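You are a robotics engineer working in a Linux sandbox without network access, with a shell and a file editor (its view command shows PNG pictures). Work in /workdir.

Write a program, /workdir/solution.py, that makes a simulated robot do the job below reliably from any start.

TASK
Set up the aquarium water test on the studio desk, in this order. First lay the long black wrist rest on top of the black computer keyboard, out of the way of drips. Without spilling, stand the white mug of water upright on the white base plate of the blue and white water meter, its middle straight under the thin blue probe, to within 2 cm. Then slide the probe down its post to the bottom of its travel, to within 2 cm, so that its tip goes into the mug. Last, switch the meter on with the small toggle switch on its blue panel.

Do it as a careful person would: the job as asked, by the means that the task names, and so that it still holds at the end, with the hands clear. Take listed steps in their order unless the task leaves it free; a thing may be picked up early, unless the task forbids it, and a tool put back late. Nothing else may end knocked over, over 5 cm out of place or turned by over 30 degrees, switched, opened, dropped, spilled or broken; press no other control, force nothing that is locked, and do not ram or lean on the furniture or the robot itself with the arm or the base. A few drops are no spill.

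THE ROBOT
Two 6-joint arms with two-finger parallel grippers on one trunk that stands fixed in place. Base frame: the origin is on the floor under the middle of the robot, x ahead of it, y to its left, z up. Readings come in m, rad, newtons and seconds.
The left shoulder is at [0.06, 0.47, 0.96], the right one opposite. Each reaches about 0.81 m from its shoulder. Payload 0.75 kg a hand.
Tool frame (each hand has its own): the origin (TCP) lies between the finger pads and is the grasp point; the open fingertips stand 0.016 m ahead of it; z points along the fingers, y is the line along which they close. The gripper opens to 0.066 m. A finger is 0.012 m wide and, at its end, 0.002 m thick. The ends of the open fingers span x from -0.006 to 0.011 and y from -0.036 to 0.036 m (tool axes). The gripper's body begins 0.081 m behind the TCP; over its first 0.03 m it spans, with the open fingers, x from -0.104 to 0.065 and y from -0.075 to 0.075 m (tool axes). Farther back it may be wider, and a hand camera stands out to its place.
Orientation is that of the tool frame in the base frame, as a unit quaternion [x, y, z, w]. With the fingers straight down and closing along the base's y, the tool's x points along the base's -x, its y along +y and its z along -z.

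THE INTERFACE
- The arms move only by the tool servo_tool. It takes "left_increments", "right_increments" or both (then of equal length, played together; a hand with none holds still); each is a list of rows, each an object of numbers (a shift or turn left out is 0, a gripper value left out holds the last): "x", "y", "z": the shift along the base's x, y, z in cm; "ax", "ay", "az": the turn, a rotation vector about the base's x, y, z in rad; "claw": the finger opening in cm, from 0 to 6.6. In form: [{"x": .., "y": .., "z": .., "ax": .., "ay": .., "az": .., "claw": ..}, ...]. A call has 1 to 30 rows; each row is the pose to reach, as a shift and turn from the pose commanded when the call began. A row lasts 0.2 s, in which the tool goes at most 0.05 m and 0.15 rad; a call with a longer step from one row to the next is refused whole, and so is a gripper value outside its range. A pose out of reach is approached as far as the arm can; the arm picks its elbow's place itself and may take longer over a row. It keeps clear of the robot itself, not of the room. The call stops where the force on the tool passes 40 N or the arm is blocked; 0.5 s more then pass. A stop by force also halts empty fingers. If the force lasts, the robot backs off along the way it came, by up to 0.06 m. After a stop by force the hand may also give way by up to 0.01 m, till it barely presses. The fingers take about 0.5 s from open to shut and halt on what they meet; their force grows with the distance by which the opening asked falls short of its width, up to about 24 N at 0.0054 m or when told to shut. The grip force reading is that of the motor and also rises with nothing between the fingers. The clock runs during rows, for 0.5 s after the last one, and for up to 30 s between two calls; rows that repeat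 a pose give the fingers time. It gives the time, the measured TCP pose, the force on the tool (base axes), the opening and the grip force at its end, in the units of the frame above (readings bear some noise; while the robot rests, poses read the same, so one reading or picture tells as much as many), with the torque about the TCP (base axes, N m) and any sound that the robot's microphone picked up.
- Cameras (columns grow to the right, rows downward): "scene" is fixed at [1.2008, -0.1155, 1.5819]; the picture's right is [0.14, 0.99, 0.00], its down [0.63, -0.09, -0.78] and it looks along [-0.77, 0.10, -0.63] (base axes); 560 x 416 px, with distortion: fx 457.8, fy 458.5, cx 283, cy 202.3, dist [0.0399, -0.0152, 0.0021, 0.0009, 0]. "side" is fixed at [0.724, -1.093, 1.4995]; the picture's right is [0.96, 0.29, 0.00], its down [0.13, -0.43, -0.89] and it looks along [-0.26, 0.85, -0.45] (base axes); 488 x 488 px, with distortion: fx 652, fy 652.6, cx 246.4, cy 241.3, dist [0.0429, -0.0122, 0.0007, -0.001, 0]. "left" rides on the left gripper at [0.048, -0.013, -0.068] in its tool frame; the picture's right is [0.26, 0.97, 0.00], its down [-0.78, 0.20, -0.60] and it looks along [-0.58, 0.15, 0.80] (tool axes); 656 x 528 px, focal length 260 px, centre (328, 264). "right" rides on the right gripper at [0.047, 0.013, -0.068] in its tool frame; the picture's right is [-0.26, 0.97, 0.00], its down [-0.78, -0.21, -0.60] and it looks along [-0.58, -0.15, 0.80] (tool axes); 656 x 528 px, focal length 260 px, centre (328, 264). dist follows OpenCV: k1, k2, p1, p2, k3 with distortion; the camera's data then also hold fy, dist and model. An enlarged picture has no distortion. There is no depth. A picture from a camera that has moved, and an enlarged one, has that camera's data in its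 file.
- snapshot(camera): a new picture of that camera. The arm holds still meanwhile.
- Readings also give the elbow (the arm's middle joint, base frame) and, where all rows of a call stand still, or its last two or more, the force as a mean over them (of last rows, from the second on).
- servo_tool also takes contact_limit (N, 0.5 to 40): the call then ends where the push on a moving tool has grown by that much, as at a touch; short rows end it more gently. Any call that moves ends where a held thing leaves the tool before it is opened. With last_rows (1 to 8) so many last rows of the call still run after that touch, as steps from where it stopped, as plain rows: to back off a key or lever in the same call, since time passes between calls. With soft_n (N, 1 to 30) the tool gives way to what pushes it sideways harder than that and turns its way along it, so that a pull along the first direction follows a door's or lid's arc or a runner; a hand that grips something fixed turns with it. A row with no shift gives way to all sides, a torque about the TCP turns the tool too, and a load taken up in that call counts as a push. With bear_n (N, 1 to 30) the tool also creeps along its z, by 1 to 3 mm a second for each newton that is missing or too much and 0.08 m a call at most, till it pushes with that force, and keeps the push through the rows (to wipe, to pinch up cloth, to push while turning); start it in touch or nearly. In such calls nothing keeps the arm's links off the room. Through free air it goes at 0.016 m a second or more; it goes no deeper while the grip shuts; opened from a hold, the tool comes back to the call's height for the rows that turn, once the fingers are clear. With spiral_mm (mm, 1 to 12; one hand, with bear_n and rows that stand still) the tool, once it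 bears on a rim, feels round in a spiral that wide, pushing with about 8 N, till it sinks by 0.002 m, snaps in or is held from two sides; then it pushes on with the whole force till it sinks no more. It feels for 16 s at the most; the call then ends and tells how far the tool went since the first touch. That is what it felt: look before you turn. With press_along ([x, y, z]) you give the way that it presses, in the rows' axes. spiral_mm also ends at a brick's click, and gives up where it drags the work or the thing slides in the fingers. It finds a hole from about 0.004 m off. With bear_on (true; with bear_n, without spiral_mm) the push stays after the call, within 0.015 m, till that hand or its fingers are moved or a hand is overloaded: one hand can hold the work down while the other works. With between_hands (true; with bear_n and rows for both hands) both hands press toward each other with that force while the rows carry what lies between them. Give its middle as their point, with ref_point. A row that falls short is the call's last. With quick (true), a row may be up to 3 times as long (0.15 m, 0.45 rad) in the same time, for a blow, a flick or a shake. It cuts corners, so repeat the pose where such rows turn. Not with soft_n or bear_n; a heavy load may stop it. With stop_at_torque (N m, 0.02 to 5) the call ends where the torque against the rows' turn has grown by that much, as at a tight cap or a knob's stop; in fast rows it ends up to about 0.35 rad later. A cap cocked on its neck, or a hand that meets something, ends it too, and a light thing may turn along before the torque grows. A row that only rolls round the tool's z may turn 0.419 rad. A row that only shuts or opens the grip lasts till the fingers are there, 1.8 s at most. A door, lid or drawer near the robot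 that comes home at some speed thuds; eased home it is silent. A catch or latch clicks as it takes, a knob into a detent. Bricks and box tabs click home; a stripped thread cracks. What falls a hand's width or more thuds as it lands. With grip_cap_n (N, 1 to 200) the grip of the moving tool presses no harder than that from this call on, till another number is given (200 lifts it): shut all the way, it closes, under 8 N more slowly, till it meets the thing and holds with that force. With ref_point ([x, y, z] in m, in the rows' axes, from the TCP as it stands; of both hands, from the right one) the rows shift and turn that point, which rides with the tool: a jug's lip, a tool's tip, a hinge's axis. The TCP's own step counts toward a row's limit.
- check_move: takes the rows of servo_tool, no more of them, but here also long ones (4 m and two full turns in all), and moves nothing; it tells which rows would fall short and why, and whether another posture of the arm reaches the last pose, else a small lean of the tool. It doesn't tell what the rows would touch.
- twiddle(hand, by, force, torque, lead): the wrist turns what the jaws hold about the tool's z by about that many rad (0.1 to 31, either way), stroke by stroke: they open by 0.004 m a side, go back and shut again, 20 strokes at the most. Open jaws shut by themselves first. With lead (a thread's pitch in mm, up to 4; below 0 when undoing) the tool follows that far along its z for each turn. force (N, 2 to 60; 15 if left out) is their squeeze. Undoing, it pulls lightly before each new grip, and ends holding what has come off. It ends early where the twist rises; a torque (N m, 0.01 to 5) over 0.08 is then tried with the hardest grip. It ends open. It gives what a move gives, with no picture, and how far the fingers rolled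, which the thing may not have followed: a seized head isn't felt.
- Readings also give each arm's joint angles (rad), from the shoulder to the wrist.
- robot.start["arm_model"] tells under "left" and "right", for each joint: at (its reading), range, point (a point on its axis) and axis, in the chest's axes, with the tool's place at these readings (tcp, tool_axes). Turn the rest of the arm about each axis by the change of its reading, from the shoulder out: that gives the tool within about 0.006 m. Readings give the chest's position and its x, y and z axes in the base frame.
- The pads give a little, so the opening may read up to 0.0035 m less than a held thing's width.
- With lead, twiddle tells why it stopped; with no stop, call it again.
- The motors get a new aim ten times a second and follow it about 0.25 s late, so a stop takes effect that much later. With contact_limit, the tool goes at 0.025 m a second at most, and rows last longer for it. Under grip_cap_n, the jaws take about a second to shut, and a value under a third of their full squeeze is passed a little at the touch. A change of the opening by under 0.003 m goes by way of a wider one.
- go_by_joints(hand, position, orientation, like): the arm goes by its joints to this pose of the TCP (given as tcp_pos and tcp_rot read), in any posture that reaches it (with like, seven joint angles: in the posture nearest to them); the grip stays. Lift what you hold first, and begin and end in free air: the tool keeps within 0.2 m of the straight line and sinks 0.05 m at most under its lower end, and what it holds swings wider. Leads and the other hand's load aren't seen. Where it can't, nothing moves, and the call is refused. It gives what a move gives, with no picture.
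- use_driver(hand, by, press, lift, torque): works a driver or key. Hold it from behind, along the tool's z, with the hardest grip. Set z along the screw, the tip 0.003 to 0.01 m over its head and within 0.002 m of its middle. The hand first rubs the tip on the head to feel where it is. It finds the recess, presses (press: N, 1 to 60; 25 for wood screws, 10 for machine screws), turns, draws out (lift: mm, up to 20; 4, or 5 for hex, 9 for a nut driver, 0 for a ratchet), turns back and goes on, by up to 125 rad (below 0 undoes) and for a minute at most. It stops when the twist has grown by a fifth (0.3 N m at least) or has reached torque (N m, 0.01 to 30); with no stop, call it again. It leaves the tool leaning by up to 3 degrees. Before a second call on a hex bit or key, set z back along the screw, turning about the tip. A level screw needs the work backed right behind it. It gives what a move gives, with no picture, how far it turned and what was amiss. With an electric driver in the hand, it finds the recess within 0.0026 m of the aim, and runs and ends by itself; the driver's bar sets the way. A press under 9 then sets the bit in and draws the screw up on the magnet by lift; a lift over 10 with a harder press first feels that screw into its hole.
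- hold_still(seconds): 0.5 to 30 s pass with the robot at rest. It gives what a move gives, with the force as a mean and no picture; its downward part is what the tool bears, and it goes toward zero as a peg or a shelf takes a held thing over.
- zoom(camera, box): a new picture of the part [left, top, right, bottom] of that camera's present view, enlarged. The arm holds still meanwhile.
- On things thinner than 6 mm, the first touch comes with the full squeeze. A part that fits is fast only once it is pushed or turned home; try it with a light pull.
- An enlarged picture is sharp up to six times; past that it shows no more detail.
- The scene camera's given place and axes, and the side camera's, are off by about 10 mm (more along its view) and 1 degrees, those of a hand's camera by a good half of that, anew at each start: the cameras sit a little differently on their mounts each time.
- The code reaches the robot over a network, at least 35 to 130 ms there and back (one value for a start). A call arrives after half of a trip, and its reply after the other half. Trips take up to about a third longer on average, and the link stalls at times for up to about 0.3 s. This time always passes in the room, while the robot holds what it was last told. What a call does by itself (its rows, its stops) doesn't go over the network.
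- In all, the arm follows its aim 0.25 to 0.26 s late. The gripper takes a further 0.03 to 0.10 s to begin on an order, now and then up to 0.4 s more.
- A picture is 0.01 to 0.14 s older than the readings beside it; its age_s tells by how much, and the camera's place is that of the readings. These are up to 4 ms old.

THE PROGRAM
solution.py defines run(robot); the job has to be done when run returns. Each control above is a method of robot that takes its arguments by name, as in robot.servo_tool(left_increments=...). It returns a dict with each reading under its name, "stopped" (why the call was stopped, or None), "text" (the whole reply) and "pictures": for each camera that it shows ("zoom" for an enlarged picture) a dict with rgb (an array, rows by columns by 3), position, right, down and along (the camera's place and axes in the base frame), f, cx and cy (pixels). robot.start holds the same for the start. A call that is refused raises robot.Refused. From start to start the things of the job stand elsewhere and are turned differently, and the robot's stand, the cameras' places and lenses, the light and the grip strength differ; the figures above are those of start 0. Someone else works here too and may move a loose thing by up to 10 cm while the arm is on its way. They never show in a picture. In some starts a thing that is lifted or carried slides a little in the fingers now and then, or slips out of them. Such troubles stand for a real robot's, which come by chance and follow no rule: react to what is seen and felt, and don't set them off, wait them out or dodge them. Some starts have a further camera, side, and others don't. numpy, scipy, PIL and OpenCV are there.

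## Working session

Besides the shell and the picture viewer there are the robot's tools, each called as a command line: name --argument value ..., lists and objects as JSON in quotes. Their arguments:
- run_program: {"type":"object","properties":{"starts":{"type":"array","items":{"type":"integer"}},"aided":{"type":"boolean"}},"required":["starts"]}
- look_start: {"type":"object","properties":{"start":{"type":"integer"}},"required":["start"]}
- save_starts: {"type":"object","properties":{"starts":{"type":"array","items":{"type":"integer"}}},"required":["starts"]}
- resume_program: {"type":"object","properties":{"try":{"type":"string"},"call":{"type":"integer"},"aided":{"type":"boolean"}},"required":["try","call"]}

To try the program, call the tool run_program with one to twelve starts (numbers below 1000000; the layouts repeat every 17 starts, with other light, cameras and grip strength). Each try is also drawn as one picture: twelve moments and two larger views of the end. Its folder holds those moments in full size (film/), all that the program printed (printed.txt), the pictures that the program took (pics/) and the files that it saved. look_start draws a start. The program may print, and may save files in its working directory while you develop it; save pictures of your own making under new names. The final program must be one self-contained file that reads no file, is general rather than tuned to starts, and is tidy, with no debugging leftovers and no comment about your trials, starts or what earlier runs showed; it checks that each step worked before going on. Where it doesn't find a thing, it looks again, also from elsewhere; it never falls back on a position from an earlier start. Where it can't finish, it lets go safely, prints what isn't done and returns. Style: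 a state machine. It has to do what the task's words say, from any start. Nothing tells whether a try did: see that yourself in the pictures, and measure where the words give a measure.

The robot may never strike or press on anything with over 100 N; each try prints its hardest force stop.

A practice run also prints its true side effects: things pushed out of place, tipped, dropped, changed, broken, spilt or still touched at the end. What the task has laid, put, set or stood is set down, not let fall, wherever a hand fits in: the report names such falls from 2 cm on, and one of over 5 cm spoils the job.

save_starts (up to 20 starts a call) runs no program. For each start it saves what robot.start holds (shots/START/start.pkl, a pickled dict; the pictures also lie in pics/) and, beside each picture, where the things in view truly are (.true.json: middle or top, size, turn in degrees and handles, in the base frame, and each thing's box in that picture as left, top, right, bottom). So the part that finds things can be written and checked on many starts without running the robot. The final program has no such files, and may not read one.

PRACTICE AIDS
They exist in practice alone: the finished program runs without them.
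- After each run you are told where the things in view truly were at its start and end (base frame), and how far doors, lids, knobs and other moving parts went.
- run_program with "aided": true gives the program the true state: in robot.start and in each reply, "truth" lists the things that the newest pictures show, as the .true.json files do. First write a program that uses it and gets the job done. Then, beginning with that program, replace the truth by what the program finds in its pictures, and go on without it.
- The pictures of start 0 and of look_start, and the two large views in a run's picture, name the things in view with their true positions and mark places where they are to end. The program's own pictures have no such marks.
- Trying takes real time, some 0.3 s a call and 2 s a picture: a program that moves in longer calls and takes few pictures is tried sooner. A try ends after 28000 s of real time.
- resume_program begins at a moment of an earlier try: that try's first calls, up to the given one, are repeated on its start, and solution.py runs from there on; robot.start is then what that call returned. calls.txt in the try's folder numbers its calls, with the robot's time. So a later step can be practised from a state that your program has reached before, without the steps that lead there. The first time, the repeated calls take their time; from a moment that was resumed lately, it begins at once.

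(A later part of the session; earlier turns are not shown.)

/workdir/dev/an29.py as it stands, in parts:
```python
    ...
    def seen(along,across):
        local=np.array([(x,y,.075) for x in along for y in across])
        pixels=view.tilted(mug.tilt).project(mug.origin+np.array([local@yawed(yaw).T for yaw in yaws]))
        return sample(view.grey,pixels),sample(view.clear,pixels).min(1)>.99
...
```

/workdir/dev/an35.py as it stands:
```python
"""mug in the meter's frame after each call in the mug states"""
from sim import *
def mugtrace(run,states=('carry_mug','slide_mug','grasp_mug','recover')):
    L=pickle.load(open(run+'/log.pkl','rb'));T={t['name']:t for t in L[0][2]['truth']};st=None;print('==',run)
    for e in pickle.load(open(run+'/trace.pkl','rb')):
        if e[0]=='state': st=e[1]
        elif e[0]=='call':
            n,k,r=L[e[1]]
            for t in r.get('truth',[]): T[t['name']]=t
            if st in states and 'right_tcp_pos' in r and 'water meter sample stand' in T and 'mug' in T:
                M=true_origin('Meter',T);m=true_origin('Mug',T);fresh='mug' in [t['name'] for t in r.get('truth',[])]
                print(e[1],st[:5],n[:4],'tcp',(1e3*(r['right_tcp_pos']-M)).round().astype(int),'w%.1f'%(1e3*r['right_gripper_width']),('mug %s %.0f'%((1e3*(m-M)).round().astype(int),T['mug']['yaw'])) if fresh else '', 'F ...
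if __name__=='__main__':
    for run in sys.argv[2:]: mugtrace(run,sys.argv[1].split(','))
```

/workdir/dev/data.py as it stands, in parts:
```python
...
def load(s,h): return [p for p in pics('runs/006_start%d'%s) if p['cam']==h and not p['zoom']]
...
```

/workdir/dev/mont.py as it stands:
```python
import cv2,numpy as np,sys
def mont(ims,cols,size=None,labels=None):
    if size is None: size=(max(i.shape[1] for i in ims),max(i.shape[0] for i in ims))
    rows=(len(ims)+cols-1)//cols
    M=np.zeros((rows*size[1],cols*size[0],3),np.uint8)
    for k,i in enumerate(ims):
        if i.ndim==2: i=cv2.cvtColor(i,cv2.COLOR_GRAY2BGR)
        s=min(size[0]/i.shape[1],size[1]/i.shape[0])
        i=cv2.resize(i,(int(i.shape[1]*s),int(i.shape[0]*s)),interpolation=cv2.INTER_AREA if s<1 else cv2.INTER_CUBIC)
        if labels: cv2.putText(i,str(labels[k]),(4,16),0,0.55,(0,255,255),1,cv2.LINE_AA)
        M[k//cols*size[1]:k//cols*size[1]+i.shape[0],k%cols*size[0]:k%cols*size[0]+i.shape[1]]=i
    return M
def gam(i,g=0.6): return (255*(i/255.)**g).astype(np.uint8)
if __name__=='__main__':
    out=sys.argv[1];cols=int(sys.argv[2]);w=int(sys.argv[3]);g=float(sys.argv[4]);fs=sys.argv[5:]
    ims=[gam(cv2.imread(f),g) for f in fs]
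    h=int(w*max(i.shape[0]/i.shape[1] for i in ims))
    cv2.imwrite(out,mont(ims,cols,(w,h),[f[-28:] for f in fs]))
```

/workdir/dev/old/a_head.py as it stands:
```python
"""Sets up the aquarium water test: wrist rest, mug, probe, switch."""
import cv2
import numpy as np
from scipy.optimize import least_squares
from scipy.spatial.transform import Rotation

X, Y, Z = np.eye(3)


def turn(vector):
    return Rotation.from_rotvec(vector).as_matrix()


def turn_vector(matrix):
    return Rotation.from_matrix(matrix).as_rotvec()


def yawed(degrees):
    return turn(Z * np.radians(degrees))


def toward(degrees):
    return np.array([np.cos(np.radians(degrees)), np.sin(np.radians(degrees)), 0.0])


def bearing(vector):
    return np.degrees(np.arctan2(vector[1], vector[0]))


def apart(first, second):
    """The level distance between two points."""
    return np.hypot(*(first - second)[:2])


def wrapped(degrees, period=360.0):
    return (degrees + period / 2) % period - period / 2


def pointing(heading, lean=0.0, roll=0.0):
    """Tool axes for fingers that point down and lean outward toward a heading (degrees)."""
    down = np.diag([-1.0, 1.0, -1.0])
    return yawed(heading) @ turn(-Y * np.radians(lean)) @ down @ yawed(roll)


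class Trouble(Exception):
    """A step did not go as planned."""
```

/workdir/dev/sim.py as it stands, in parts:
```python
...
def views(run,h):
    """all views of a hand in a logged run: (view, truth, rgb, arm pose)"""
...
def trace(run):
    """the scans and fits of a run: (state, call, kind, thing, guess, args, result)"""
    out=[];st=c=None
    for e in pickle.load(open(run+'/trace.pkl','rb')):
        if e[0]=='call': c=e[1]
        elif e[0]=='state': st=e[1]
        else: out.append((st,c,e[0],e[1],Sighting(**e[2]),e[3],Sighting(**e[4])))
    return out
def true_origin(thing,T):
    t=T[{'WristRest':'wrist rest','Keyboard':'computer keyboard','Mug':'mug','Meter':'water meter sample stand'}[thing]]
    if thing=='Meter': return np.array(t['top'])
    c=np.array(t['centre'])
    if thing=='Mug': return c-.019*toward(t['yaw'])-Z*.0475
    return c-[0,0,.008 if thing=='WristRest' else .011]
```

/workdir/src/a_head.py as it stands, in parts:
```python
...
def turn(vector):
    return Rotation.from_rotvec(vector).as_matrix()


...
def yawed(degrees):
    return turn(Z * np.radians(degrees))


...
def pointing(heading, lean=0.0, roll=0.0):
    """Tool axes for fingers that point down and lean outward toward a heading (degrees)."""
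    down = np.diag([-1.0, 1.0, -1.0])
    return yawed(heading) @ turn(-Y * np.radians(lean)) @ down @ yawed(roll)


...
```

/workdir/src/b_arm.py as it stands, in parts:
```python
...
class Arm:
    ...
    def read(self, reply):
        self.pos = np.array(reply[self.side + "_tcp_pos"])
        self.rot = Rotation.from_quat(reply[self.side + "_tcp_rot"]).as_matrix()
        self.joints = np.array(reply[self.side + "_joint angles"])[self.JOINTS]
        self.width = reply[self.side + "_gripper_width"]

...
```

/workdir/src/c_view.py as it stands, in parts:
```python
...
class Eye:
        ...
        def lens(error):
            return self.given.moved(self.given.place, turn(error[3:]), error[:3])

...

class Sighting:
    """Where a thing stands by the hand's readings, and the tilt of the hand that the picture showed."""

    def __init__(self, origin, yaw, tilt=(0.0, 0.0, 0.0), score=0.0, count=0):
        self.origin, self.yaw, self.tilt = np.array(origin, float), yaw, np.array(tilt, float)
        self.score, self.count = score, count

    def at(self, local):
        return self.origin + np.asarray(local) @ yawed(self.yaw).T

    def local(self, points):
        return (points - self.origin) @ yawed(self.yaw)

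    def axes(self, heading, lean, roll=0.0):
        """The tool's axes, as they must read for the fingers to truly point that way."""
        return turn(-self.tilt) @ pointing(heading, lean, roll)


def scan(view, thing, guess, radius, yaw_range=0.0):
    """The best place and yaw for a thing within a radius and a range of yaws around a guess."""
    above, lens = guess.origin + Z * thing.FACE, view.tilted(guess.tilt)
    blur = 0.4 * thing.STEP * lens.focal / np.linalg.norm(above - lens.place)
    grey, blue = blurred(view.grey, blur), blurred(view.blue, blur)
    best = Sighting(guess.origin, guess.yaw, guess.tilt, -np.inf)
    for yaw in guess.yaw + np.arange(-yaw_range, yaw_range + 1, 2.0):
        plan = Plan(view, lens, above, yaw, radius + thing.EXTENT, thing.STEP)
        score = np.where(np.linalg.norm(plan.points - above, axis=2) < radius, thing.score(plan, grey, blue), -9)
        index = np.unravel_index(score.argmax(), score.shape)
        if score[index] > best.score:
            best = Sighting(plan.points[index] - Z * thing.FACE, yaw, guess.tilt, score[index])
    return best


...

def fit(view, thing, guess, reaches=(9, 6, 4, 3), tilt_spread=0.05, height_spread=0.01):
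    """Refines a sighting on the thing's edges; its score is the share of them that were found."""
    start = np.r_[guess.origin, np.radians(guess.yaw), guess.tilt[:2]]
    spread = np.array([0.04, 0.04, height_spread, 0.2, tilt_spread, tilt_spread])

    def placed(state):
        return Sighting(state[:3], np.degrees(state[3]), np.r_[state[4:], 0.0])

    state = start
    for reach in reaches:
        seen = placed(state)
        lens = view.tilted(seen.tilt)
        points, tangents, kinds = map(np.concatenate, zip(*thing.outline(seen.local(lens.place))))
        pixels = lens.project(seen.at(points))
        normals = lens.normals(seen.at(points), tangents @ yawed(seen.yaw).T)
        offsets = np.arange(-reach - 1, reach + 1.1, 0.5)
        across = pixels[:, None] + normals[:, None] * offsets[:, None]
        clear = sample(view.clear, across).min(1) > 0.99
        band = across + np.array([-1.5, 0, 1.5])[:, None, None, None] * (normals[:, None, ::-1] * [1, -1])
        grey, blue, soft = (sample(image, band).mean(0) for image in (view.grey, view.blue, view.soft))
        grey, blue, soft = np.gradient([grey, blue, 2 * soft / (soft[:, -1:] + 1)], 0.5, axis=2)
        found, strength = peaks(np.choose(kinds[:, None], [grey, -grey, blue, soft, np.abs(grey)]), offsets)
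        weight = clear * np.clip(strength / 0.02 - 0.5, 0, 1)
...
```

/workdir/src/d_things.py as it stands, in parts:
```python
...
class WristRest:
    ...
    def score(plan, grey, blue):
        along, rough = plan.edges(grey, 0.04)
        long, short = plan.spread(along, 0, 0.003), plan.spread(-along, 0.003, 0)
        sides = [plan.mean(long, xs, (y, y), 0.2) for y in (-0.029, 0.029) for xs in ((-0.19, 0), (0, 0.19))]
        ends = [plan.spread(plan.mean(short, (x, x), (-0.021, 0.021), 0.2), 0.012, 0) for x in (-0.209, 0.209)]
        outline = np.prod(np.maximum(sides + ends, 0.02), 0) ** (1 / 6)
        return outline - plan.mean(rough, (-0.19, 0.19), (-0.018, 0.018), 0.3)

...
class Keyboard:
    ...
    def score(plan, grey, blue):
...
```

```bash
cd /workdir && cat > dev/an44.py <<'EOF'
from sim import *
for run in sys.argv[1:]:
    L=pickle.load(open(run+'/log.pkl','rb'));T={t['name']:t for t in L[0][2]['truth']};st=None;print('==',run);n_rec=0;rows=[]
    for e in pickle.load(open(run+'/trace.pkl','rb')):
        if e[0]=='state':
            st=e[1];n_rec+=st=='recover'
            if n_rec and st=='check_mug': break
        elif e[0]=='call':
            n,k,r=L[e[1]]
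            for t in r.get('truth',[]): T[t['name']]=t
            if st in('carry_mug','recover','find_meter') and 'right_tcp_pos' in r and 'water meter sample stand' in T:
                M=true_origin('Meter',T);m=T['mug']
                rows.append('%d %s tcp %s w%.1f mid %s tilt %s foot %d'%(e[1],st[:5],(1e3*(r['right_tcp_pos']-M)).round().astype(int),1e3*r['right_gripper_width'],(1e3*(m['centre']-M)).round().astype(int),m.get('tilt'),1e3*(m.get('foot_top_z',[0])[0]-M[2])))
    print('\n'.join(rows[-10:]))
EOF
python dev/an44.py runs/014_start37 runs/014_start24 runs/014_start18; python dev/tr.py runs/014_start24 runs/014_start18 runs/014_start31| grep -E "^(grasp|find)_mug|==" | cut -c1-140 | awk '/==/{n=0} n++<5'
```

```text
== runs/014_start37
23 carry tcp [-95 100 101] w5.4 mid [-128   65   62] tilt 2 foot 11
25 carry tcp [-57  80 104] w5.4 mid [-90  45  65] tilt 2 foot 15
26 carry tcp [-58  81 104] w13.5 mid [-95  52  46] tilt 10 foot -9
27 carry tcp [-57  80 104] w4.1 mid [-74  31  49] tilt 6 foot -3
28 recov tcp [-57  80 104] w4.1 mid [-74  31  49] tilt 6 foot -3
29 recov tcp [-52  81 103] w4.1 mid [-71  32  49] tilt 4 foot -3
30 recov tcp [-52  81 104] w30.1 mid [-78  28  46] tilt 9 foot -10
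31 recov tcp [-71  93 147] w30.0 mid [-128   24   19] tilt 89 foot -43
32 find_ tcp [-96  69 311] w30.0 mid [-128   24   19] tilt 89 foot -43
33 find_ tcp [-110 -132  349] w66.0 mid [-128   24   19] tilt 89 foot -43
== runs/014_start24
20 carry tcp [-97 108 103] w6.1 mid [-131   65   66] tilt 3 foot 15
22 carry tcp [-58  94  99] w6.1 mid [-92  52  61] tilt 1 foot 12
23 carry tcp [-58  94  99] w14.3 mid [-99  63  45] tilt 7 foot -8
24 carry tcp [-56  93 100] w5.1 mid [-81  42  47] tilt 3 foot -2
25 recov tcp [-56  93 100] w5.1 mid [-81  42  47] tilt 3 foot -2
26 recov tcp [-56  93  99] w5.1 mid [-81  42  47] tilt 2 foot -2
27 recov tcp [-57  91  96] w30.5 mid [-91  42  43] tilt 12 foot -18
28 recov tcp [-72 106 139] w30.9 mid [-98  50  38] tilt 20 foot -30
29 find_ tcp [-103   88  312] w30.9 mid [-98  50  38] tilt 20 foot -30
30 find_ tcp [-161  -37  364] w65.9 mid [-98  50  38] tilt 20 foot -30
== runs/014_start18
20 carry tcp [-98 110  98] w5.9 mid [-132   62   61] tilt 3 foot 10
22 carry tcp [-74 101  99] w5.9 mid [-109   54   62] tilt 2 foot 11
23 carry tcp [-74 102  99] w14.5 mid [-111   67   40] tilt 13 foot -21
24 carry tcp [-72 102  99] w5.1 mid [-94  44  46] tilt 7 foot -6
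25 recov tcp [-72 102  99] w5.1 mid [-94  44  47] tilt 7 foot -6
26 recov tcp [-73 103  98] w5.1 mid [-95  45  46] tilt 8 foot -7
27 recov tcp [-73 101  97] w30.1 mid [-106   48   39] tilt 14 foot -23
28 recov tcp [-90 115 137] w30.1 mid [-105   47   39] tilt 14 foot -24
29 find_ tcp [-117   90  312] w30.1 mid [-105   47   39] tilt 14 foot -24
30 find_ tcp [-107 -130  350] w65.9 mid [-105   47   39] tilt 14 foot -24
== runs/014_start24 t= 239.4
find_mug: #8 sMu 0.40 fMu 0.95/114(7,10,10)
grasp_mug: #10 sMu 0.54 fMu 0.70/84(4,6,8) #12 fMu 0.79/37(4,3,4) #14 fMu 0.83/35(4,2,1) #17 fMu 1.00/27(2,3,1)
find_mug: #36 sMu 0.22 #38 sMu 0.27 fMu 0.55/66(-19,-4,5)
grasp_mug: #40 sMu 0.56 fMu 0.45/54(-12,4,6) #42 fMu 0.36/17(-9,0,9)
== runs/014_start18 t= 244.2
find_mug: #8 sMu 0.60 fMu 0.74/89(3,6,7)
grasp_mug: #10 sMu 0.58 fMu 0.71/85(2,0,6) #12 fMu 0.84/41(0,6,5) #14 fMu 0.80/32(0,6,2) #17 fMu 0.85/22(-1,7,2)
find_mug: #36 sMu 0.36 fMu 0.62/61(-13,-2,2)
grasp_mug: #38 sMu 0.60 fMu 0.59/71(-11,1,3) #40 fMu 0.52/25(-10,6,1) #42 fMu 0.30/11(-10,6,3)
== runs/014_start31 t= 250.0
find_mug: #8 sMu 0.51 fMu 0.96/89(3,0,2)
grasp_mug: #10 sMu 0.61 fMu 0.75/90(1,-5,3) #12 fMu 0.94/45(2,-2,1) #14 fMu 0.83/30(3,-2,-1) #17 fMu 0.91/20(2,-1,-1)
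find_mug: #36 sMu 0.44 fMu 0.74/89(-16,-3,2)
grasp_mug: #38 sMu 0.53 fMu 0.56/67(-14,-6,4) #40 fMu 0.41/20(-9,0,-1) #42 fMu 0.21/7(-9,-2,1)
```

```bash
cd /workdir && python - <<'EOF'
def edit(p):
    global s,path
    path=p;s=open(p).read()
def rep(a,b):
    global s
    assert s.count(a)==1,(s.count(a),a);s=s.replace(a,b);open(path,'w').write(s)
def block(a,b,new):
    global s
    i=s.index(a);j=s.index(b,i);s=s[:i]+new+s[j:];open(path,'w').write(s)
edit('src/c_view.py')
block('class Sighting','def scan','''class Sighting:
    """Where a thing stands by the hand's readings, the tilt of the hand that the picture showed, and its own lean."""

    def __init__(self, origin, yaw, tilt=(0.0, 0.0, 0.0), lean=(0.0, 0.0, 0.0), score=0.0, count=0):
        self.origin, self.yaw = np.array(origin, float), yaw
        self.tilt, self.lean = np.array(tilt, float), np.array(lean, float)
        self.score, self.count = score, count

    @property
    def rot(self):
        return turn(self.lean) @ yawed(self.yaw)

    def at(self, local):
        return self.origin + np.asarray(local) @ self.rot.T

    def local(self, points):
        return (points - self.origin) @ self.rot

    def axes(self, heading, lean, roll=0.0):
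        """The tool's axes, as they must read for the fingers to truly point that way."""
        return turn(-self.tilt) @ turn(self.lean) @ pointing(heading, lean, roll)


''')
rep("Sighting(guess.origin, guess.yaw, guess.tilt, -np.inf)","Sighting(guess.origin, guess.yaw, guess.tilt, score=-np.inf)")
rep("yaw, guess.tilt, score[index])","yaw, guess.tilt, score=score[index])")
block('def fit(','    state = start\n','''def fit(view, thing, guess, reaches=(9, 6, 4, 3), tilt_spread=0.05, height_spread=0.01, lean_spread=1e-4):
    """Refines a sighting on the thing's edges; its score is the share of them that were found."""
    face = Z * thing.FACE
    start = np.r_[guess.at(face), np.radians(guess.yaw), guess.tilt[:2], guess.lean[:2]]
    spread = np.array([0.04, 0.04, height_spread, 0.2, tilt_spread, tilt_spread, lean_spread, lean_spread])

    def placed(state):
        tilt, lean = np.r_[state[4:6], 0.0], np.r_[state[6:], 0.0]
        return Sighting(state[:3] - turn(lean) @ face, np.degrees(state[3]), tilt, lean)

''')
rep("tangents @ yawed(seen.yaw).T","tangents @ seen.rot.T")
EOF
cat > dev/an45.py <<'EOF'
from sim import *
for run in ['runs/014_start%d'%s for s in (24,18,31,40)]+['runs/011_start15','runs/011_start17','runs/013_start10']:
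    V={v.call:v for v in views(run,'right')};tr=[t for t in trace(run) if t[3]=='Mug' and t[2]=='fit' and t[0] in('grasp_mug','carry_mug')];o=run[9:];prev=None;n=0
    for st,c,k,th,g,a,r in tr:
        v=V[c];top=v.lens.place[2]>1.05
        if top: n+=1
        if n>2: break
        if top: f=fit(v,Mug,r,(8,5,3,2),.003,.005,.2)
        else:
            if st=='grasp_mug': g=Sighting(prev.origin,prev.yaw,prev.tilt,prev.lean)
            f=fit(v,Mug,g,(28,18,10,6,4,3),.003,.02,.2)
        prev=f;o+=('\n   ' if top else ' | ')+'%s t%s %.2f>%.2f %s'%(st[0],v.truth['mug'].get('tilt',0),r.score,f.score,np.degrees(f.lean[:2]).round().astype(int))
    print(o)
EOF
python dev/an45.py
```

```text
start24
   g t0 0.70>0.69 [-8  9] | g t0 0.79>0.85 [ 2 -4] | g t0 0.83>0.88 [ 1 -3] | g t2 1.00>1.00 [-3 -4] | c t3 0.79>0.89 [-3 -4]
   g t20 0.45>0.69 [ 0 21] | g t20 0.36>0.67 [-20  32]
start18
   g t0 0.71>0.67 [-10  10] | g t0 0.84>0.86 [-24   2] | g t0 0.80>0.84 [-39   5] | g t1 0.85>0.93 [-35   3] | c t3 0.85>0.92 [-2 -1]
   g t14 0.59>0.63 [  1 -15] | g t14 0.52>0.79 [ -1 -15] | g t14 0.30>0.91 [ -1 -14]
start31
   g t0 0.75>0.78 [-10  16] | g t0 0.94>0.92 [1 0] | g t0 0.83>0.89 [ 1 -1] | g t2 0.91>0.96 [-2 -1] | c t4 0.91>1.00 [-4 -3]
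   g t20 0.56>0.72 [ 0 22] | g t20 0.41>0.65 [-19  31] | g t20 0.21>0.48 [-39  36]
start40
   g t0 0.62>0.76 [-9 15] | g t0 0.87>0.88 [-18   8] | g t0 0.86>0.91 [-26   7] | g t1 0.96>1.00 [-22   9] | c t3 0.93>0.96 [ 0 -4]
start15
   g t0 0.82>0.82 [0 0] | g t0 0.80>0.83 [ 0 -3] | g t0 0.83>0.86 [ 0 -1] | g t2 0.89>1.00 [-2 -3] | c t2 0.32>0.59 [15 14]
   g t0 0.73>0.81 [-2  4] | g t0 0.78>0.91 [-4 -2] | g t0 0.93>0.90 [-2 -1] | g t1 0.93>0.93 [-5 -4] | c t2 0.83>0.93 [-5 -4] | c t4 0.58>0.79 [ 2 -5]
start17
   g t0 0.80>0.80 [-4  1] | g t0 0.89>0.92 [ 1 -3] | g t0 0.95>0.95 [ 1 -1] | g t1 0.93>0.93 [-1 -2] | c t6 0.72>0.90 [ 0 -7]
   g t0 0.74>0.80 [-2  4] | g t0 0.83>0.91 [-3 -4] | g t0 0.81>0.93 [-2 -3] | g t0 0.87>0.97 [-2 -3] | c t6 0.60>0.87 [-3 -9] | c t5 0.60>0.61 [-9 -2]
start10
   g t0 0.68>0.66 [-8  8] | g t0 0.88>0.92 [ 1 -1] | g t0 0.76>0.56 [12  0] | g t1 0.81>0.63 [ 8 -1]
   g t0 0.78>0.76 [-7 11] | g t0 0.88>0.94 [-14  21] | g t0 0.74>0.84 [-15  32] | g t2 0.81>0.84 [-22  32]
```

```bash
cd /workdir && cat > dev/jumps.py <<'EOF'
"""things that moved while no hand was near, and grip-force drop-outs"""
import sys,pickle,numpy as np,glob
for run in sys.argv[1:]:
    L=pickle.load(open(run+'/log.pkl','rb'));T={};o=[];P=None;w={}
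    for i,(n,k,r) in enumerate(L):
        if 'left_tcp_pos' in r: P=np.array([r['left_tcp_pos'],r['right_tcp_pos']])
        for t in r.get('truth',[]):
            if 'key' in t['name'].split()[-1:] or 'centre' not in t: continue
            c=np.array(t['centre'])
            if t['name'] in T and np.linalg.norm(c-T[t['name']])>.008 and np.linalg.norm(P-c,axis=1).min()>.1 and 'water meter ' not in t['name']: o.append('%d %s %s'%(i,t['name'],(1e3*(c-T[t['name']])).round()))
            T[t['name']]=c
    if o: print(run,o)
EOF
python dev/jumps.py runs/00[6-9]* runs/01*; python dev/an35.py carry_mug runs/013_start10 | tail -22 | cut -c1-90; cat dev/an24.py | head -40
```

```text
== runs/013_start10
18 carry serv tcp [-123  231   81] w6.9 mug [-128  201   -2] -86 F [ -1  -2 -12]
19 carry serv tcp [-123  231   82] w6.9 mug [-127  201   -2] -85 F [ 8 16 -9]
43 carry serv tcp [-119  232   78] w5.7 mug [-120  203   -7] -79 F [ -1  -2 -12]
44 carry serv tcp [-116  236   88] w5.7 mug [-117  207    1] -78 F [ 8 12 -9]
68 carry serv tcp [-136  226   85] w5.0 mug [-110  207   -6] -64 F [  1   2 -15]
69 carry serv tcp [-136  229   97] w5.0 mug [-109  211    6] -64 F [  8  12 -10]
70 carry serv tcp [-101  105  118] w5.0 mug [-104   78   35] -140 F [ -8 -12  -6]
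71 carry serv tcp [-101  103  105] w5.0 mug [-106   78   19] -141 F [10 15 -5]
99 carry serv tcp [-100  110   84] w6.6 mug [-101   80    0] -139 F [  2   1 -14]
100 carry serv tcp [-98 109  91] w6.6 mug [-97  80   7] -137 F [11 13 -8]
101 carry serv tcp [-111  112   93] w6.6 mug [-110   82    9] -137 F [13 15 -7]
102 carry serv tcp [-99 102 101] w6.6 mug [-107   77   17] -159 F [-12 -13  -4]
104 carry serv tcp [-32  64  96] w6.6 mug [-42  38  12] -160 F [-13  -9  -3]
106 carry serv tcp [-32  62  84] w6.6 mug [-43  36   0] -160 F [1 2 2]
107 carry serv tcp [-31  63  82] w6.6 mug [-42  37   0] -159 F [1 3 7]
108 carry serv tcp [-29  63  80] w6.8 mug [-41  37   0] -159 F [ 3  6 10]
109 carry serv tcp [-31  62  75] w29.8 mug [-40  37  -1] -159 F [1 1 5]
110 carry serv tcp [-45  72 120] w29.8 mug [-40  37  -1] -159 F [ 1 -1 -9]
from sim import *
r=FakeRobot();r.start=pickle.load(open('shots/0/start.pkl','rb'));a=Arm(r,'right');l=Arm(r,'left')
def hand(w):
    P=[]
    def box(x,y,z,n=9): P.append(np.stack(np.meshgrid(np.linspace(*x,n),np.linspace(*y,n),np.linspace(*z,n)),-1).reshape(-1,3))
    for s in(1,-1):
        for z in np.linspace(.017,-.045,20):
            t=(.017-z)/.062;box((-.002-.022*t,.008+.012*t),(s*(w/2+.006*t),s*(w/2+.002+.028*t)),(z,z),5)
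        box((-.02,.027),(s*(w/2+.006),s*(w/2+.042)),(-.06,-.044));box((-.02,.02),(s*(w/2+.006),s*(w/2+.042)),(-.081,-.06))
    box((-.025,.025),(-.075,.075),(-.11,-.081),15);box((-.104,0),(-.025,.025),(-.14,-.081),15);box((.03,.065),(-.003,.03),(-.11,-.066))
    return np.concatenate(P)
def cyl(P,c,rad,z0,z1): return np.hypot(np.maximum(np.hypot(*(P[:,:2]-c).T)-rad,0),np.maximum(np.maximum(z0-P[:,2],P[:,2]-z1),0)).min()
def bx(P,lo,hi): return np.linalg.norm(np.maximum(np.maximum(np.array(lo)-P,P-np.array(hi)),0),axis=1).min()
d=lambda h:yawed(h)@X
if __name__=='__main__':
  for lean in(35,40,45,50):
    for h in(-25,-35,-45):
        axis=.0095*d(40)+.006*d(130);G=axis+.037*d(h+90)+Z*(.095-.004);R=pointing(h,lean,180);o=''
        for w,up in((.006,.006),(.03,0),(.03,.03)):
            P=G+Z*up+hand(w)@R.T;o+=' probe %2.0f arm %2.0f low %3.0f|'%(cyl(P,[0,0],.005,.112,.24)*1e3,bx(P,(-.018,-.01,.23),(.095,.01,.268))*1e3,P[:,2].min()*1e3)
        js=[a.posture(G+[sx,sy,.802],R) for sx in(.52,.57) for sy in(-.196,-.296)]
        print(lean,h,o,[None if j is None else j[[3,4,5]].round(1).tolist() for j in js])
  for lean in(35,45):
    print(lean,[(x,y,(lambda j:None if j is None else j[[2,3,4,5]].round(1).tolist())(a.posture(np.array([x,y,.881]),pointing(15,lean,180)))) for x in(.36,.47,.55) for y in(-.3,-.15,.06,.15)])
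  for p in([.30,-.15,1.12],[.30,-.05,1.12],[.33,-.2,1.15],[.28,-.25,1.1]): print(p,a.posture(np.array(p),pointing(15,35,180)),a.posture(np.array(p),pointing(15,45,180)))Traceback (most recent call last):
  File "/workdir/dev/jumps.py", line 4, in <module>
    L=pickle.load(open(run+'/log.pkl','rb'));T={};o=[];P=None;w={}
                  ~~~~^^^^^^^^^^^^^^^^^^^^^
FileNotFoundError: [Errno 2] No such file or directory: 'runs/012_start10/log.pkl'
```

```bash
cd /workdir && wc -l src/*.py && cat src/a_head.py src/b_arm.py
```

```text
   57 src/a_head.py
  168 src/b_arm.py
  274 src/c_view.py
  179 src/d_things.py
  381 src/e_job.py
 1059 total
"""Sets up the aquarium water test: wrist rest, mug, probe, switch."""
import contextlib
import copy
import itertools
from collections import Counter

import cv2
import numpy as np
from scipy.optimize import least_squares
from scipy.spatial.transform import Rotation

X, Y, Z = np.eye(3)
OPEN, EMPTY = 0.066, 0.002


def turn(vector):
    return Rotation.from_rotvec(vector).as_matrix()


def turn_vector(matrix):
    return Rotation.from_matrix(matrix).as_rotvec()


def yawed(degrees):
    return turn(Z * np.radians(degrees))


def toward(degrees):
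    return np.array([np.cos(np.radians(degrees)), np.sin(np.radians(degrees)), 0.0])


def bearing(vector):
    return np.degrees(np.arctan2(vector[1], vector[0]))


def apart(first, second):
    """The level distance between two points."""
    return np.hypot(*(first - second)[:2])


def wrapped(degrees, period=360.0):
    return (degrees + period / 2) % period - period / 2


def pointing(heading, lean=0.0, roll=0.0):
    """Tool axes for fingers that point down and lean outward toward a heading (degrees)."""
    down = np.diag([-1.0, 1.0, -1.0])
    return yawed(heading) @ turn(-Y * np.radians(lean)) @ down @ yawed(roll)


class Trouble(Exception):
    """A step did not go as planned."""


def require(holds, otherwise):
    if not holds:
        raise Trouble(otherwise)

# ---------------------------------------------------------------- arms

class Arm:
    """Moves one arm by its readings and makes up for the dead band of its joints."""

    JOINTS = [0, 1, 3, 4, 5, 6]
    DEAD_BAND = np.array([0.003, 0.018, 0.007, 0.003, 0.004, 0.003])
    ROW_TIME = 0.2

    def __init__(self, robot, side):
        self.robot, self.side = robot, side
        model = robot.start["arm_model"][side]
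        chest = np.array(robot.start["chest position"])
        chest_axes = np.array(robot.start["chest axes"]).T
        self.home = np.array(model["at"])[self.JOINTS]
        self.range = np.array(model["range"])[self.JOINTS]
        self.points = np.array(model["point"])[self.JOINTS] @ chest_axes.T + chest
        self.axes = np.array(model["axis"])[self.JOINTS] @ chest_axes.T
        self.home_pos = chest_axes @ model["tcp"] + chest
        self.home_rot = turn(turn_vector(chest_axes @ np.array(model["tool_axes"]).T))
        self.slack = np.zeros(6)
        self.read(robot.start)

    def read(self, reply):
        self.pos = np.array(reply[self.side + "_tcp_pos"])
        self.rot = Rotation.from_quat(reply[self.side + "_tcp_rot"]).as_matrix()
        self.joints = np.array(reply[self.side + "_joint angles"])[self.JOINTS]
        self.width = reply[self.side + "_gripper_width"]

    def forward(self, joints):
        """The tool's position, axes and Jacobian at these joint angles."""
        rot, shift, points, axes = np.eye(3), np.zeros(3), [], []
        for point, axis, step in zip(self.points, self.axes, turn(self.axes * (joints - self.home)[:, None])):
            points.append(rot @ point + shift)
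            axes.append(rot @ axis)
            shift = shift + rot @ (point - step @ point)
            rot = rot @ step
        pos = rot @ self.home_pos + shift
        return pos, rot @ self.home_rot, np.vstack([np.cross(axes, pos - np.array(points)).T, np.transpose(axes)])

    def solve(self, pos, rot, seed):
        """Joint angles near the seed for a pose, or None if it is out of reach."""
        joints = np.array(seed, float)
        for _ in range(60):
            at, axes, jacobian = self.forward(joints)
            miss = np.r_[pos - at, turn_vector(rot @ axes.T)]
            if np.abs(miss).max() < 2e-5:
                inside = (joints > self.range[:, 0] + 0.03) & (joints < self.range[:, 1] - 0.03)
                return joints if inside.all() and joints[2] > 0.3 else None
            step = np.linalg.solve(jacobian.T @ jacobian + 1e-6 * np.eye(6), jacobian.T @ miss)
            joints += step / max(1.0, np.abs(step).max() / 0.3)
        return None

    def posture(self, pos, rot):
        """Joint angles for a pose with the elbow up and the wrist bent down, or None."""
        hand = self.solve(pos, rot, self.home)
        if hand is not None and hand[4] > 0:
            return hand
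        for roll in (-2.0, 2.0, -1.0, 1.0):
            hand = self.solve(pos, rot, np.r_[self.home[0], 0.4, 1.5, 0.0, 1.2, roll])
            if hand is not None and hand[4] > 0:
                return hand
        return None

    def comfortable(self, pos, rot):
        """The tool's axes, leaned outward no more than is needed to keep the elbow bent at this place."""
        across = toward(bearing(pos - self.points[0]) - 90)
        for lean in range(0, 41, 2):
            leaned = turn(across * np.radians(lean)) @ rot
            joints = self.posture(pos, leaned)
            if joints is not None and joints[2] > 0.6:
                return leaned
        return rot

    def reachable(self, pos, rot):
        """The position, drawn toward the shoulder by up to 2 cm if the elbow would be too straight there."""
        for shift in np.arange(0, 0.021, 0.004):
            drawn = pos + shift * toward(bearing(self.points[0] - pos))
            joints = self.posture(drawn, rot)
            if joints is not None and joints[2] > 0.45:
                break
        return drawn

    def line(self, pos, rot=None, speed=0.12, claw=None):
        """Goes straight to a pose, starting and ending gently."""
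        start, start_rot, _ = self.forward(self.joints)
        shift = pos - self.pos
        twist = np.zeros(3) if rot is None else turn_vector(rot @ self.rot.T)
        time = max(np.linalg.norm(shift), 0.25 * np.linalg.norm(twist)) / speed
        path = [self.joints]
        for share in self.eased(time):
            path.append(self.solve(start + share * shift, turn(share * twist) @ start_rot, path[-1]))
            if path[-1] is None:
                raise Trouble(f"the {self.side} hand cannot reach {np.round(pos, 3)}")
        self.play(path[1:], claw)

    def swing(self, pos, rot):
        """Goes to a pose joint by joint, for large turns of the wrist in free air."""
        goal = self.posture(pos, rot)
        if goal is None:
            raise Trouble(f"the {self.side} hand cannot reach {np.round(pos, 3)}")
        way = goal - self.joints
        time = max(np.abs(way).max() / 0.5, np.linalg.norm(pos - self.pos) / 0.15)
        self.play([self.joints + share * way for share in self.eased(time)], OPEN)

    def settle(self, pos, rot, within=0.001, speed=0.12, claw=None):
        """Like line, and then corrects what is left."""
        for _ in range(3):
            self.line(pos, rot, speed, claw)
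            if np.linalg.norm(pos - self.pos) < within:
                break

    def lower(self, floor):
        """Lowers what the hand holds until it stands on something, at most to the height of floor."""
        while self.pos[2] > floor + 0.002:
            before = self.pos[2]
            self.line(self.pos - Z * min(0.007, before - floor + 0.002), speed=0.03)
            if before - self.pos[2] < 0.002:
                break

    def withdraw(self, distance=0.05):
        """Draws the hand back along its fingers."""
        pos = self.pos - distance * self.rot[:, 2]
        self.line(pos, self.comfortable(pos, self.rot), speed=0.06)

    def eased(self, time):
        rows = max(2, int(np.ceil(time / self.ROW_TIME)) + 1)
        share = np.arange(1, rows + 1) / rows
        return share - 0.7 * np.sin(2 * np.pi * share) / (2 * np.pi)

    def play(self, path, claw):
        """Follows a path of joint angles, each joint aimed ahead by its dead band."""
        start, held, slack = self.joints, self.joints, self.slack
        aims = [start + slack]
        for joints in path:
            moves = np.abs(joints - held) > 0.0012
            slack = np.where(moves, np.sign(joints - held) * self.DEAD_BAND, slack)
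            held = np.where(moves, joints, held)
            aims.append(joints + slack)
        poses = [self.forward(aims[0])[:2]]
        for before, aim in zip(aims, aims[1:]):
            pos, rot, _ = self.forward(aim)
            parts = int(max(np.linalg.norm(pos - poses[-1][0]) / 0.045,
                            np.linalg.norm(turn_vector(rot @ poses[-1][1].T)) / 0.135)) + 1
            poses += [self.forward(before + (aim - before) * (k + 1) / parts)[:2] for k in range(parts)]
        poses.append(poses[-1])
        for first in range(0, len(poses) - 1, 30):
            pos, rot = poses[first]
            rows = [dict(zip(("x", "y", "z", "ax", "ay", "az"),
                             np.r_[100 * (p - pos), turn_vector(r @ rot.T)].tolist()))
                    for p, r in poses[first + 1:first + 31]]
            self.send(rows, claw)
        followed = (self.joints - start) * np.sign(slack) > 0.002
        self.slack = np.where(followed, slack, np.clip(aims[-1] - self.joints, -self.DEAD_BAND, self.DEAD_BAND))

    def send(self, rows, claw):
        if claw is not None:
            rows = [dict(row, claw=round(100 * claw, 3)) for row in rows]
        reply = self.robot.servo_tool(**{self.side + "_increments": rows})
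        self.read(reply)
        if reply["stopped"]:
            self.slack = np.zeros(6)
            raise Trouble(f"the {self.side} hand was stopped ({reply['stopped']})")

    def grip(self, width):
        """Sets the opening of the fingers and waits for them."""
        self.send([{"x": 0.0}] * 5, width)
```

```bash
cd /workdir && cat src/c_view.py
```

```text
# ---------------------------------------------------------------- pictures

def sample(image, pixels):
    """The image's values at pixels of any shape; zero outside it."""
    grid = np.clip(pixels, -9, 9999).astype(np.float32).reshape(-1, pixels.shape[-2], 2)
    return cv2.remap(image, grid, None, cv2.INTER_LINEAR).reshape(pixels.shape[:-1] + image.shape[2:])


def blurred(image, sigma):
    return cv2.GaussianBlur(image, (0, 0), sigma)


def edge_field(grey, soft):
    """Edge strength below 1 in each pixel, as a vector at twice the gradient's angle."""
    down, right = np.gradient(grey)
    size = np.hypot(down, right) + 1e-6
    return np.dstack([right ** 2 - down ** 2, 2 * right * down]) / (size * (size + soft))[..., None]


def doubled(normals):
    return np.stack([normals[..., 0] ** 2 - normals[..., 1] ** 2, 2 * normals[..., 0] * normals[..., 1]], -1)


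def peaks(profiles, offsets):
    """Where each row of profiles is highest, and how high; the height is zero at a row's end."""
    rows, best = np.arange(len(profiles)), profiles.argmax(1)
    inner = np.clip(best, 1, len(offsets) - 2)
    before, top, after = (profiles[rows, inner + k] for k in (-1, 0, 1))
    between = np.clip((before - after) / np.minimum(2 * (before - 2 * top + after), -1e-9), -1, 1)
    return offsets[inner] + between * (offsets[1] - offsets[0]), top * (best == inner)


class Lens:
    """A pinhole camera at a place."""

    def __init__(self, place, axes, focal, centre):
        self.place, self.axes, self.focal, self.centre = place, axes, focal, centre

    def project(self, points):
        local = (points - self.place) @ self.axes
        return local[..., :2] / np.maximum(local[..., 2:], 1e-3) * self.focal + self.centre

    def normals(self, points, tangents):
        """In the picture, the directions to the left of lines through these points."""
        along = self.project(points + 1e-4 * tangents) - self.project(points)
        return along[..., ::-1] * [1, -1] / (np.linalg.norm(along, axis=-1, keepdims=True) + 1e-12)

    def moved(self, pivot, rot, shift=0.0):
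        return Lens(pivot + rot @ (self.place - pivot) + shift, rot @ self.axes, self.focal, self.centre)


class View:
    """A hand camera's picture, with the hand's pose as it was read."""

    def __init__(self, rgb, lens, hand):
        self.lens, self.hand = lens, hand
        colour = blurred(rgb.astype(np.float32), 0.7) + 10
        self.grey = np.log(colour.mean(2))
        self.soft = blurred(colour.mean(2), 2.4)
        self.blue = np.log(colour[..., 2] / colour[..., 0])
        self.clear = np.zeros(self.grey.shape, np.float32)
        self.clear[3:-3, 3:-3] = 1

    def tilted(self, tilt):
        return self.lens.moved(self.hand, turn(tilt))

    def without(self, thing, seen):
        """This view with a thing hidden."""
        view = copy.copy(self)
        view.clear = self.clear.copy()
        view.hide(self.tilted(seen.tilt).project(seen.at(thing.HULL)))
        return view

    def hide(self, pixels):
        hull = cv2.convexHull(np.clip(pixels, -5000, 5000).astype(np.int32))
        cv2.fillConvexPoly(self.clear, hull, 0)
        cv2.polylines(self.clear, [hull], True, 0, 7)


class Eye:
    """A hand's camera; it learns how it sits on its mount from where it sees the open fingers."""

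    CORNERS = 1e-3 * np.array([[7.9, -0.2, 18.3], [-2.1, -0.1, 16.1], [-24.1, 6.0, -45.0], [1.7, 1.7, -1.0],
                               [-16.9, 6.8, -52.0], [9.0, 6.0, -40.0], [17.3, 5.5, -34.0], [18.2, 24.8, -35.0]])
    EDGES = [(1, 2), (0, 6), (3, 4), (3, 5), (0, 7)]
    ROOT = 1e-3 * np.array([[x, y, z] for y in (6, 45) for x, z in ((20, -39), (27, -45), (20, -60), (-20, -85))])

    def __init__(self, arm):
        self.arm = arm
        picture = arm.robot.start["pictures"][arm.side]
        axes = turn(turn_vector(np.array([picture["right"], picture["down"], picture["along"]]).T))
        self.given = Lens((picture["position"] - arm.pos) @ arm.rot, arm.rot.T @ axes,
                          picture["f"], np.array([picture["cx"], picture["cy"]]))
        self.mount, self.fields = self.given, []
        self.view(picture)

    def look(self):
        return self.view(self.arm.robot.snapshot(camera=self.arm.side)["pictures"][self.arm.side])

    def view(self, picture):
        arm = self.arm
        view = View(picture["rgb"], None, arm.pos)
        if arm.width > OPEN - 0.001 and len(self.fields) < 5:
            self.fields.append(edge_field(view.grey, 0.1))
            self.calibrate(np.mean(self.fields, 0))
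        view.lens = self.mount.moved(np.zeros(3), arm.rot, arm.pos)
        for part in self.fingers(self.CORNERS, arm.width) + self.fingers(self.ROOT, arm.width):
            view.hide(self.mount.project(part))
        return view

    @staticmethod
    def fingers(points, width):
        return [(points + Y * width / 2) * [1, side, 1] for side in (-1, 1)]

    def calibrate(self, field):
        ends = np.array([[finger[a], finger[b]] for finger in self.fingers(self.CORNERS, OPEN)
                         for a, b in self.EDGES])
        points = np.concatenate([np.linspace(a, b, 14)[2:-2] for a, b in ends])
        tangents = np.repeat(ends[:, 1] - ends[:, 0], 10, 0)

        def lens(error):
            return self.given.moved(self.given.place, turn(error[3:]), error[:3])

        error = np.zeros(6)
        for step, count, blur in ((0.002, 12, 3.5), (0.0008, 4, 1.5)):
            shifts = error[:3] + step * (np.indices([2 * count + 1] * 3).reshape(3, -1, 1).T - count)[0][:, None]
            seen = sample(blurred(field, blur), self.given.project(points - shifts))
            match = (seen * doubled(lens(error).normals(points, tangents))).sum((1, 2))
            error[:3] = shifts[match.argmax(), 0]
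        field = blurred(field, 0.7)
        for reach in (7, 4, 3):
            pixels, normals = lens(error).project(points), lens(error).normals(points, tangents)
            offsets = np.arange(-reach, reach + 0.1, 0.5)
            seen = sample(field, pixels[:, None] + normals[:, None] * offsets[:, None])
            found, strength = peaks((seen * doubled(normals)[:, None]).sum(2), offsets)

            def misses(error):
                off = ((lens(error).project(points) - pixels) * normals).sum(1) - found
                return np.r_[off * (strength > 0.08), error[:3] / 0.02, error[3:] / 0.015]

            error = least_squares(misses, error, loss="cauchy", f_scale=reach / 4, x_scale=1e-3).x
        self.mount = lens(error)


class Plan:
    """A view laid flat on a level plane, in turned axes, to score every place of a thing at once."""

    def __init__(self, view, lens, centre, yaw, half, step):
        self.step = step
        ticks = np.arange(-half, half + step / 2, step)
        self.points = centre + np.stack(np.meshgrid(ticks, ticks, [0.0], indexing="ij"), -1)[:, :, 0] @ yawed(yaw).T
        self.pixels = lens.project(self.points)
        self.clear = cv2.erode((sample(view.clear, self.pixels) > 0.99).astype(np.float32), np.ones((3, 3)))

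    def edges(self, grey, soft):
        """How strongly edges run along x (above 0) or along y (below 0), and how strong any edge is."""
        field = edge_field(sample(grey, self.pixels), soft)
        return field[..., 0], np.hypot(field[..., 0], field[..., 1])

    def mean(self, image, xs, ys, unseen=0.0):
        """For every place, the image's mean over a box beside it; what is hidden leans to unseen."""
        size = [int(round((high - low) / self.step)) // 2 * 2 + 1 for low, high in (ys, xs)]
        shift = np.float32([[1, 0, -np.mean(ys) / self.step], [0, 1, -np.mean(xs) / self.step]])
        both = np.dstack([image * self.clear, self.clear]).astype(np.float32)
        both = cv2.warpAffine(cv2.blur(both, size, borderType=cv2.BORDER_CONSTANT), shift, image.shape[::-1])
        return (both[..., 0] + 0.15 * unseen) / (both[..., 1] + 0.15)

    def spread(self, image, x, y):
        """The highest value within x and y of every place."""
        return cv2.dilate(image, np.ones([2 * int(round(reach / self.step)) + 1 for reach in (x, y)]))


class Sighting:
    """Where a thing stands by the hand's readings, the tilt of the hand that the picture showed, and its own lean."""

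    def __init__(self, origin, yaw, tilt=(0.0, 0.0, 0.0), lean=(0.0, 0.0, 0.0), score=0.0, count=0):
        self.origin, self.yaw = np.array(origin, float), yaw
        self.tilt, self.lean = np.array(tilt, float), np.array(lean, float)
        self.score, self.count = score, count

    @property
    def rot(self):
        return turn(self.lean) @ yawed(self.yaw)

    def at(self, local):
        return self.origin + np.asarray(local) @ self.rot.T

    def local(self, points):
        return (points - self.origin) @ self.rot

    def axes(self, heading, lean, roll=0.0):
        """The tool's axes, as they must read for the fingers to truly point that way."""
        return turn(-self.tilt) @ turn(self.lean) @ pointing(heading, lean, roll)


def scan(view, thing, guess, radius, yaw_range=0.0):
    """The best place and yaw for a thing within a radius and a range of yaws around a guess."""
    above, lens = guess.origin + Z * thing.FACE, view.tilted(guess.tilt)
    blur = 0.4 * thing.STEP * lens.focal / np.linalg.norm(above - lens.place)
    grey, blue = blurred(view.grey, blur), blurred(view.blue, blur)
    best = Sighting(guess.origin, guess.yaw, guess.tilt, score=-np.inf)
    for yaw in guess.yaw + np.arange(-yaw_range, yaw_range + 1, 2.0):
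        plan = Plan(view, lens, above, yaw, radius + thing.EXTENT, thing.STEP)
        score = np.where(np.linalg.norm(plan.points - above, axis=2) < radius, thing.score(plan, grey, blue), -9)
        index = np.unravel_index(score.argmax(), score.shape)
        if score[index] > best.score:
            best = Sighting(plan.points[index] - Z * thing.FACE, yaw, guess.tilt, score=score[index])
    return best


def stroke(start, end, count, kind):
    """Points of a straight edge; its kind says what there is more of on its left."""
    points = np.linspace(start, end, count + 2)[1:-1]
    return points, np.tile(np.subtract(end, start), (count, 1)), np.full(count, kind)


def frame(xs, ys, z, count, kind):
    corners = [(xs[0], ys[0], z), (xs[1], ys[0], z), (xs[1], ys[1], z), (xs[0], ys[1], z)]
    return [stroke(corners[k - 1], corners[k], count, kind) for k in range(4)]


def rod(eye, foot, radius, heights, count, kind):
    """The two sides of an upright rod."""
    beside = np.cross(Z, eye - foot)
    beside *= radius / np.linalg.norm(beside)
    low, high = foot + Z * heights[0], foot + Z * heights[1]
    return [stroke(high - beside, low - beside, count, kind), stroke(low + beside, high + beside, count, kind)]


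LIGHT, DARK, BLUE, SHADING, ANY = range(5)


def fit(view, thing, guess, reaches=(9, 6, 4, 3), tilt_spread=0.05, height_spread=0.01, lean_spread=1e-4):
    """Refines a sighting on the thing's edges; its score is the share of them that were found."""
    face = Z * thing.FACE
    start = np.r_[guess.at(face), np.radians(guess.yaw), guess.tilt[:2], guess.lean[:2]]
    spread = np.array([0.04, 0.04, height_spread, 0.2, tilt_spread, tilt_spread, lean_spread, lean_spread])

    def placed(state):
        tilt, lean = np.r_[state[4:6], 0.0], np.r_[state[6:], 0.0]
        return Sighting(state[:3] - turn(lean) @ face, np.degrees(state[3]), tilt, lean)

    state = start
    for reach in reaches:
        seen = placed(state)
        lens = view.tilted(seen.tilt)
        points, tangents, kinds = map(np.concatenate, zip(*thing.outline(seen.local(lens.place))))
        pixels = lens.project(seen.at(points))
        normals = lens.normals(seen.at(points), tangents @ seen.rot.T)
        offsets = np.arange(-reach - 1, reach + 1.1, 0.5)
        across = pixels[:, None] + normals[:, None] * offsets[:, None]
        clear = sample(view.clear, across).min(1) > 0.99
        band = across + np.array([-1.5, 0, 1.5])[:, None, None, None] * (normals[:, None, ::-1] * [1, -1])
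        grey, blue, soft = (sample(image, band).mean(0) for image in (view.grey, view.blue, view.soft))
        grey, blue, soft = np.gradient([grey, blue, 2 * soft / (soft[:, -1:] + 1)], 0.5, axis=2)
        found, strength = peaks(np.choose(kinds[:, None], [grey, -grey, blue, soft, np.abs(grey)]), offsets)
        weight = clear * np.clip(strength / 0.02 - 0.5, 0, 1)

        def gaps(state):
            seen = placed(state)
            return ((view.tilted(seen.tilt).project(seen.at(points)) - pixels) * normals).sum(1) - found

        def misses(state):
            scale = max(0.6, reach / 5)
            off = gaps(state) / scale
            return np.r_[weight * np.sign(off) * np.sqrt(np.log1p(off ** 2)), (state - start) / spread]

        state = least_squares(misses, state, x_scale=spread, max_nfev=20).x
    seen = placed(state)
    seen.count = int(np.sum((weight > 0.3) & (np.abs(gaps(state)) < 1.2)))
    seen.score = seen.count / max(1, clear.sum())
    return seen
```

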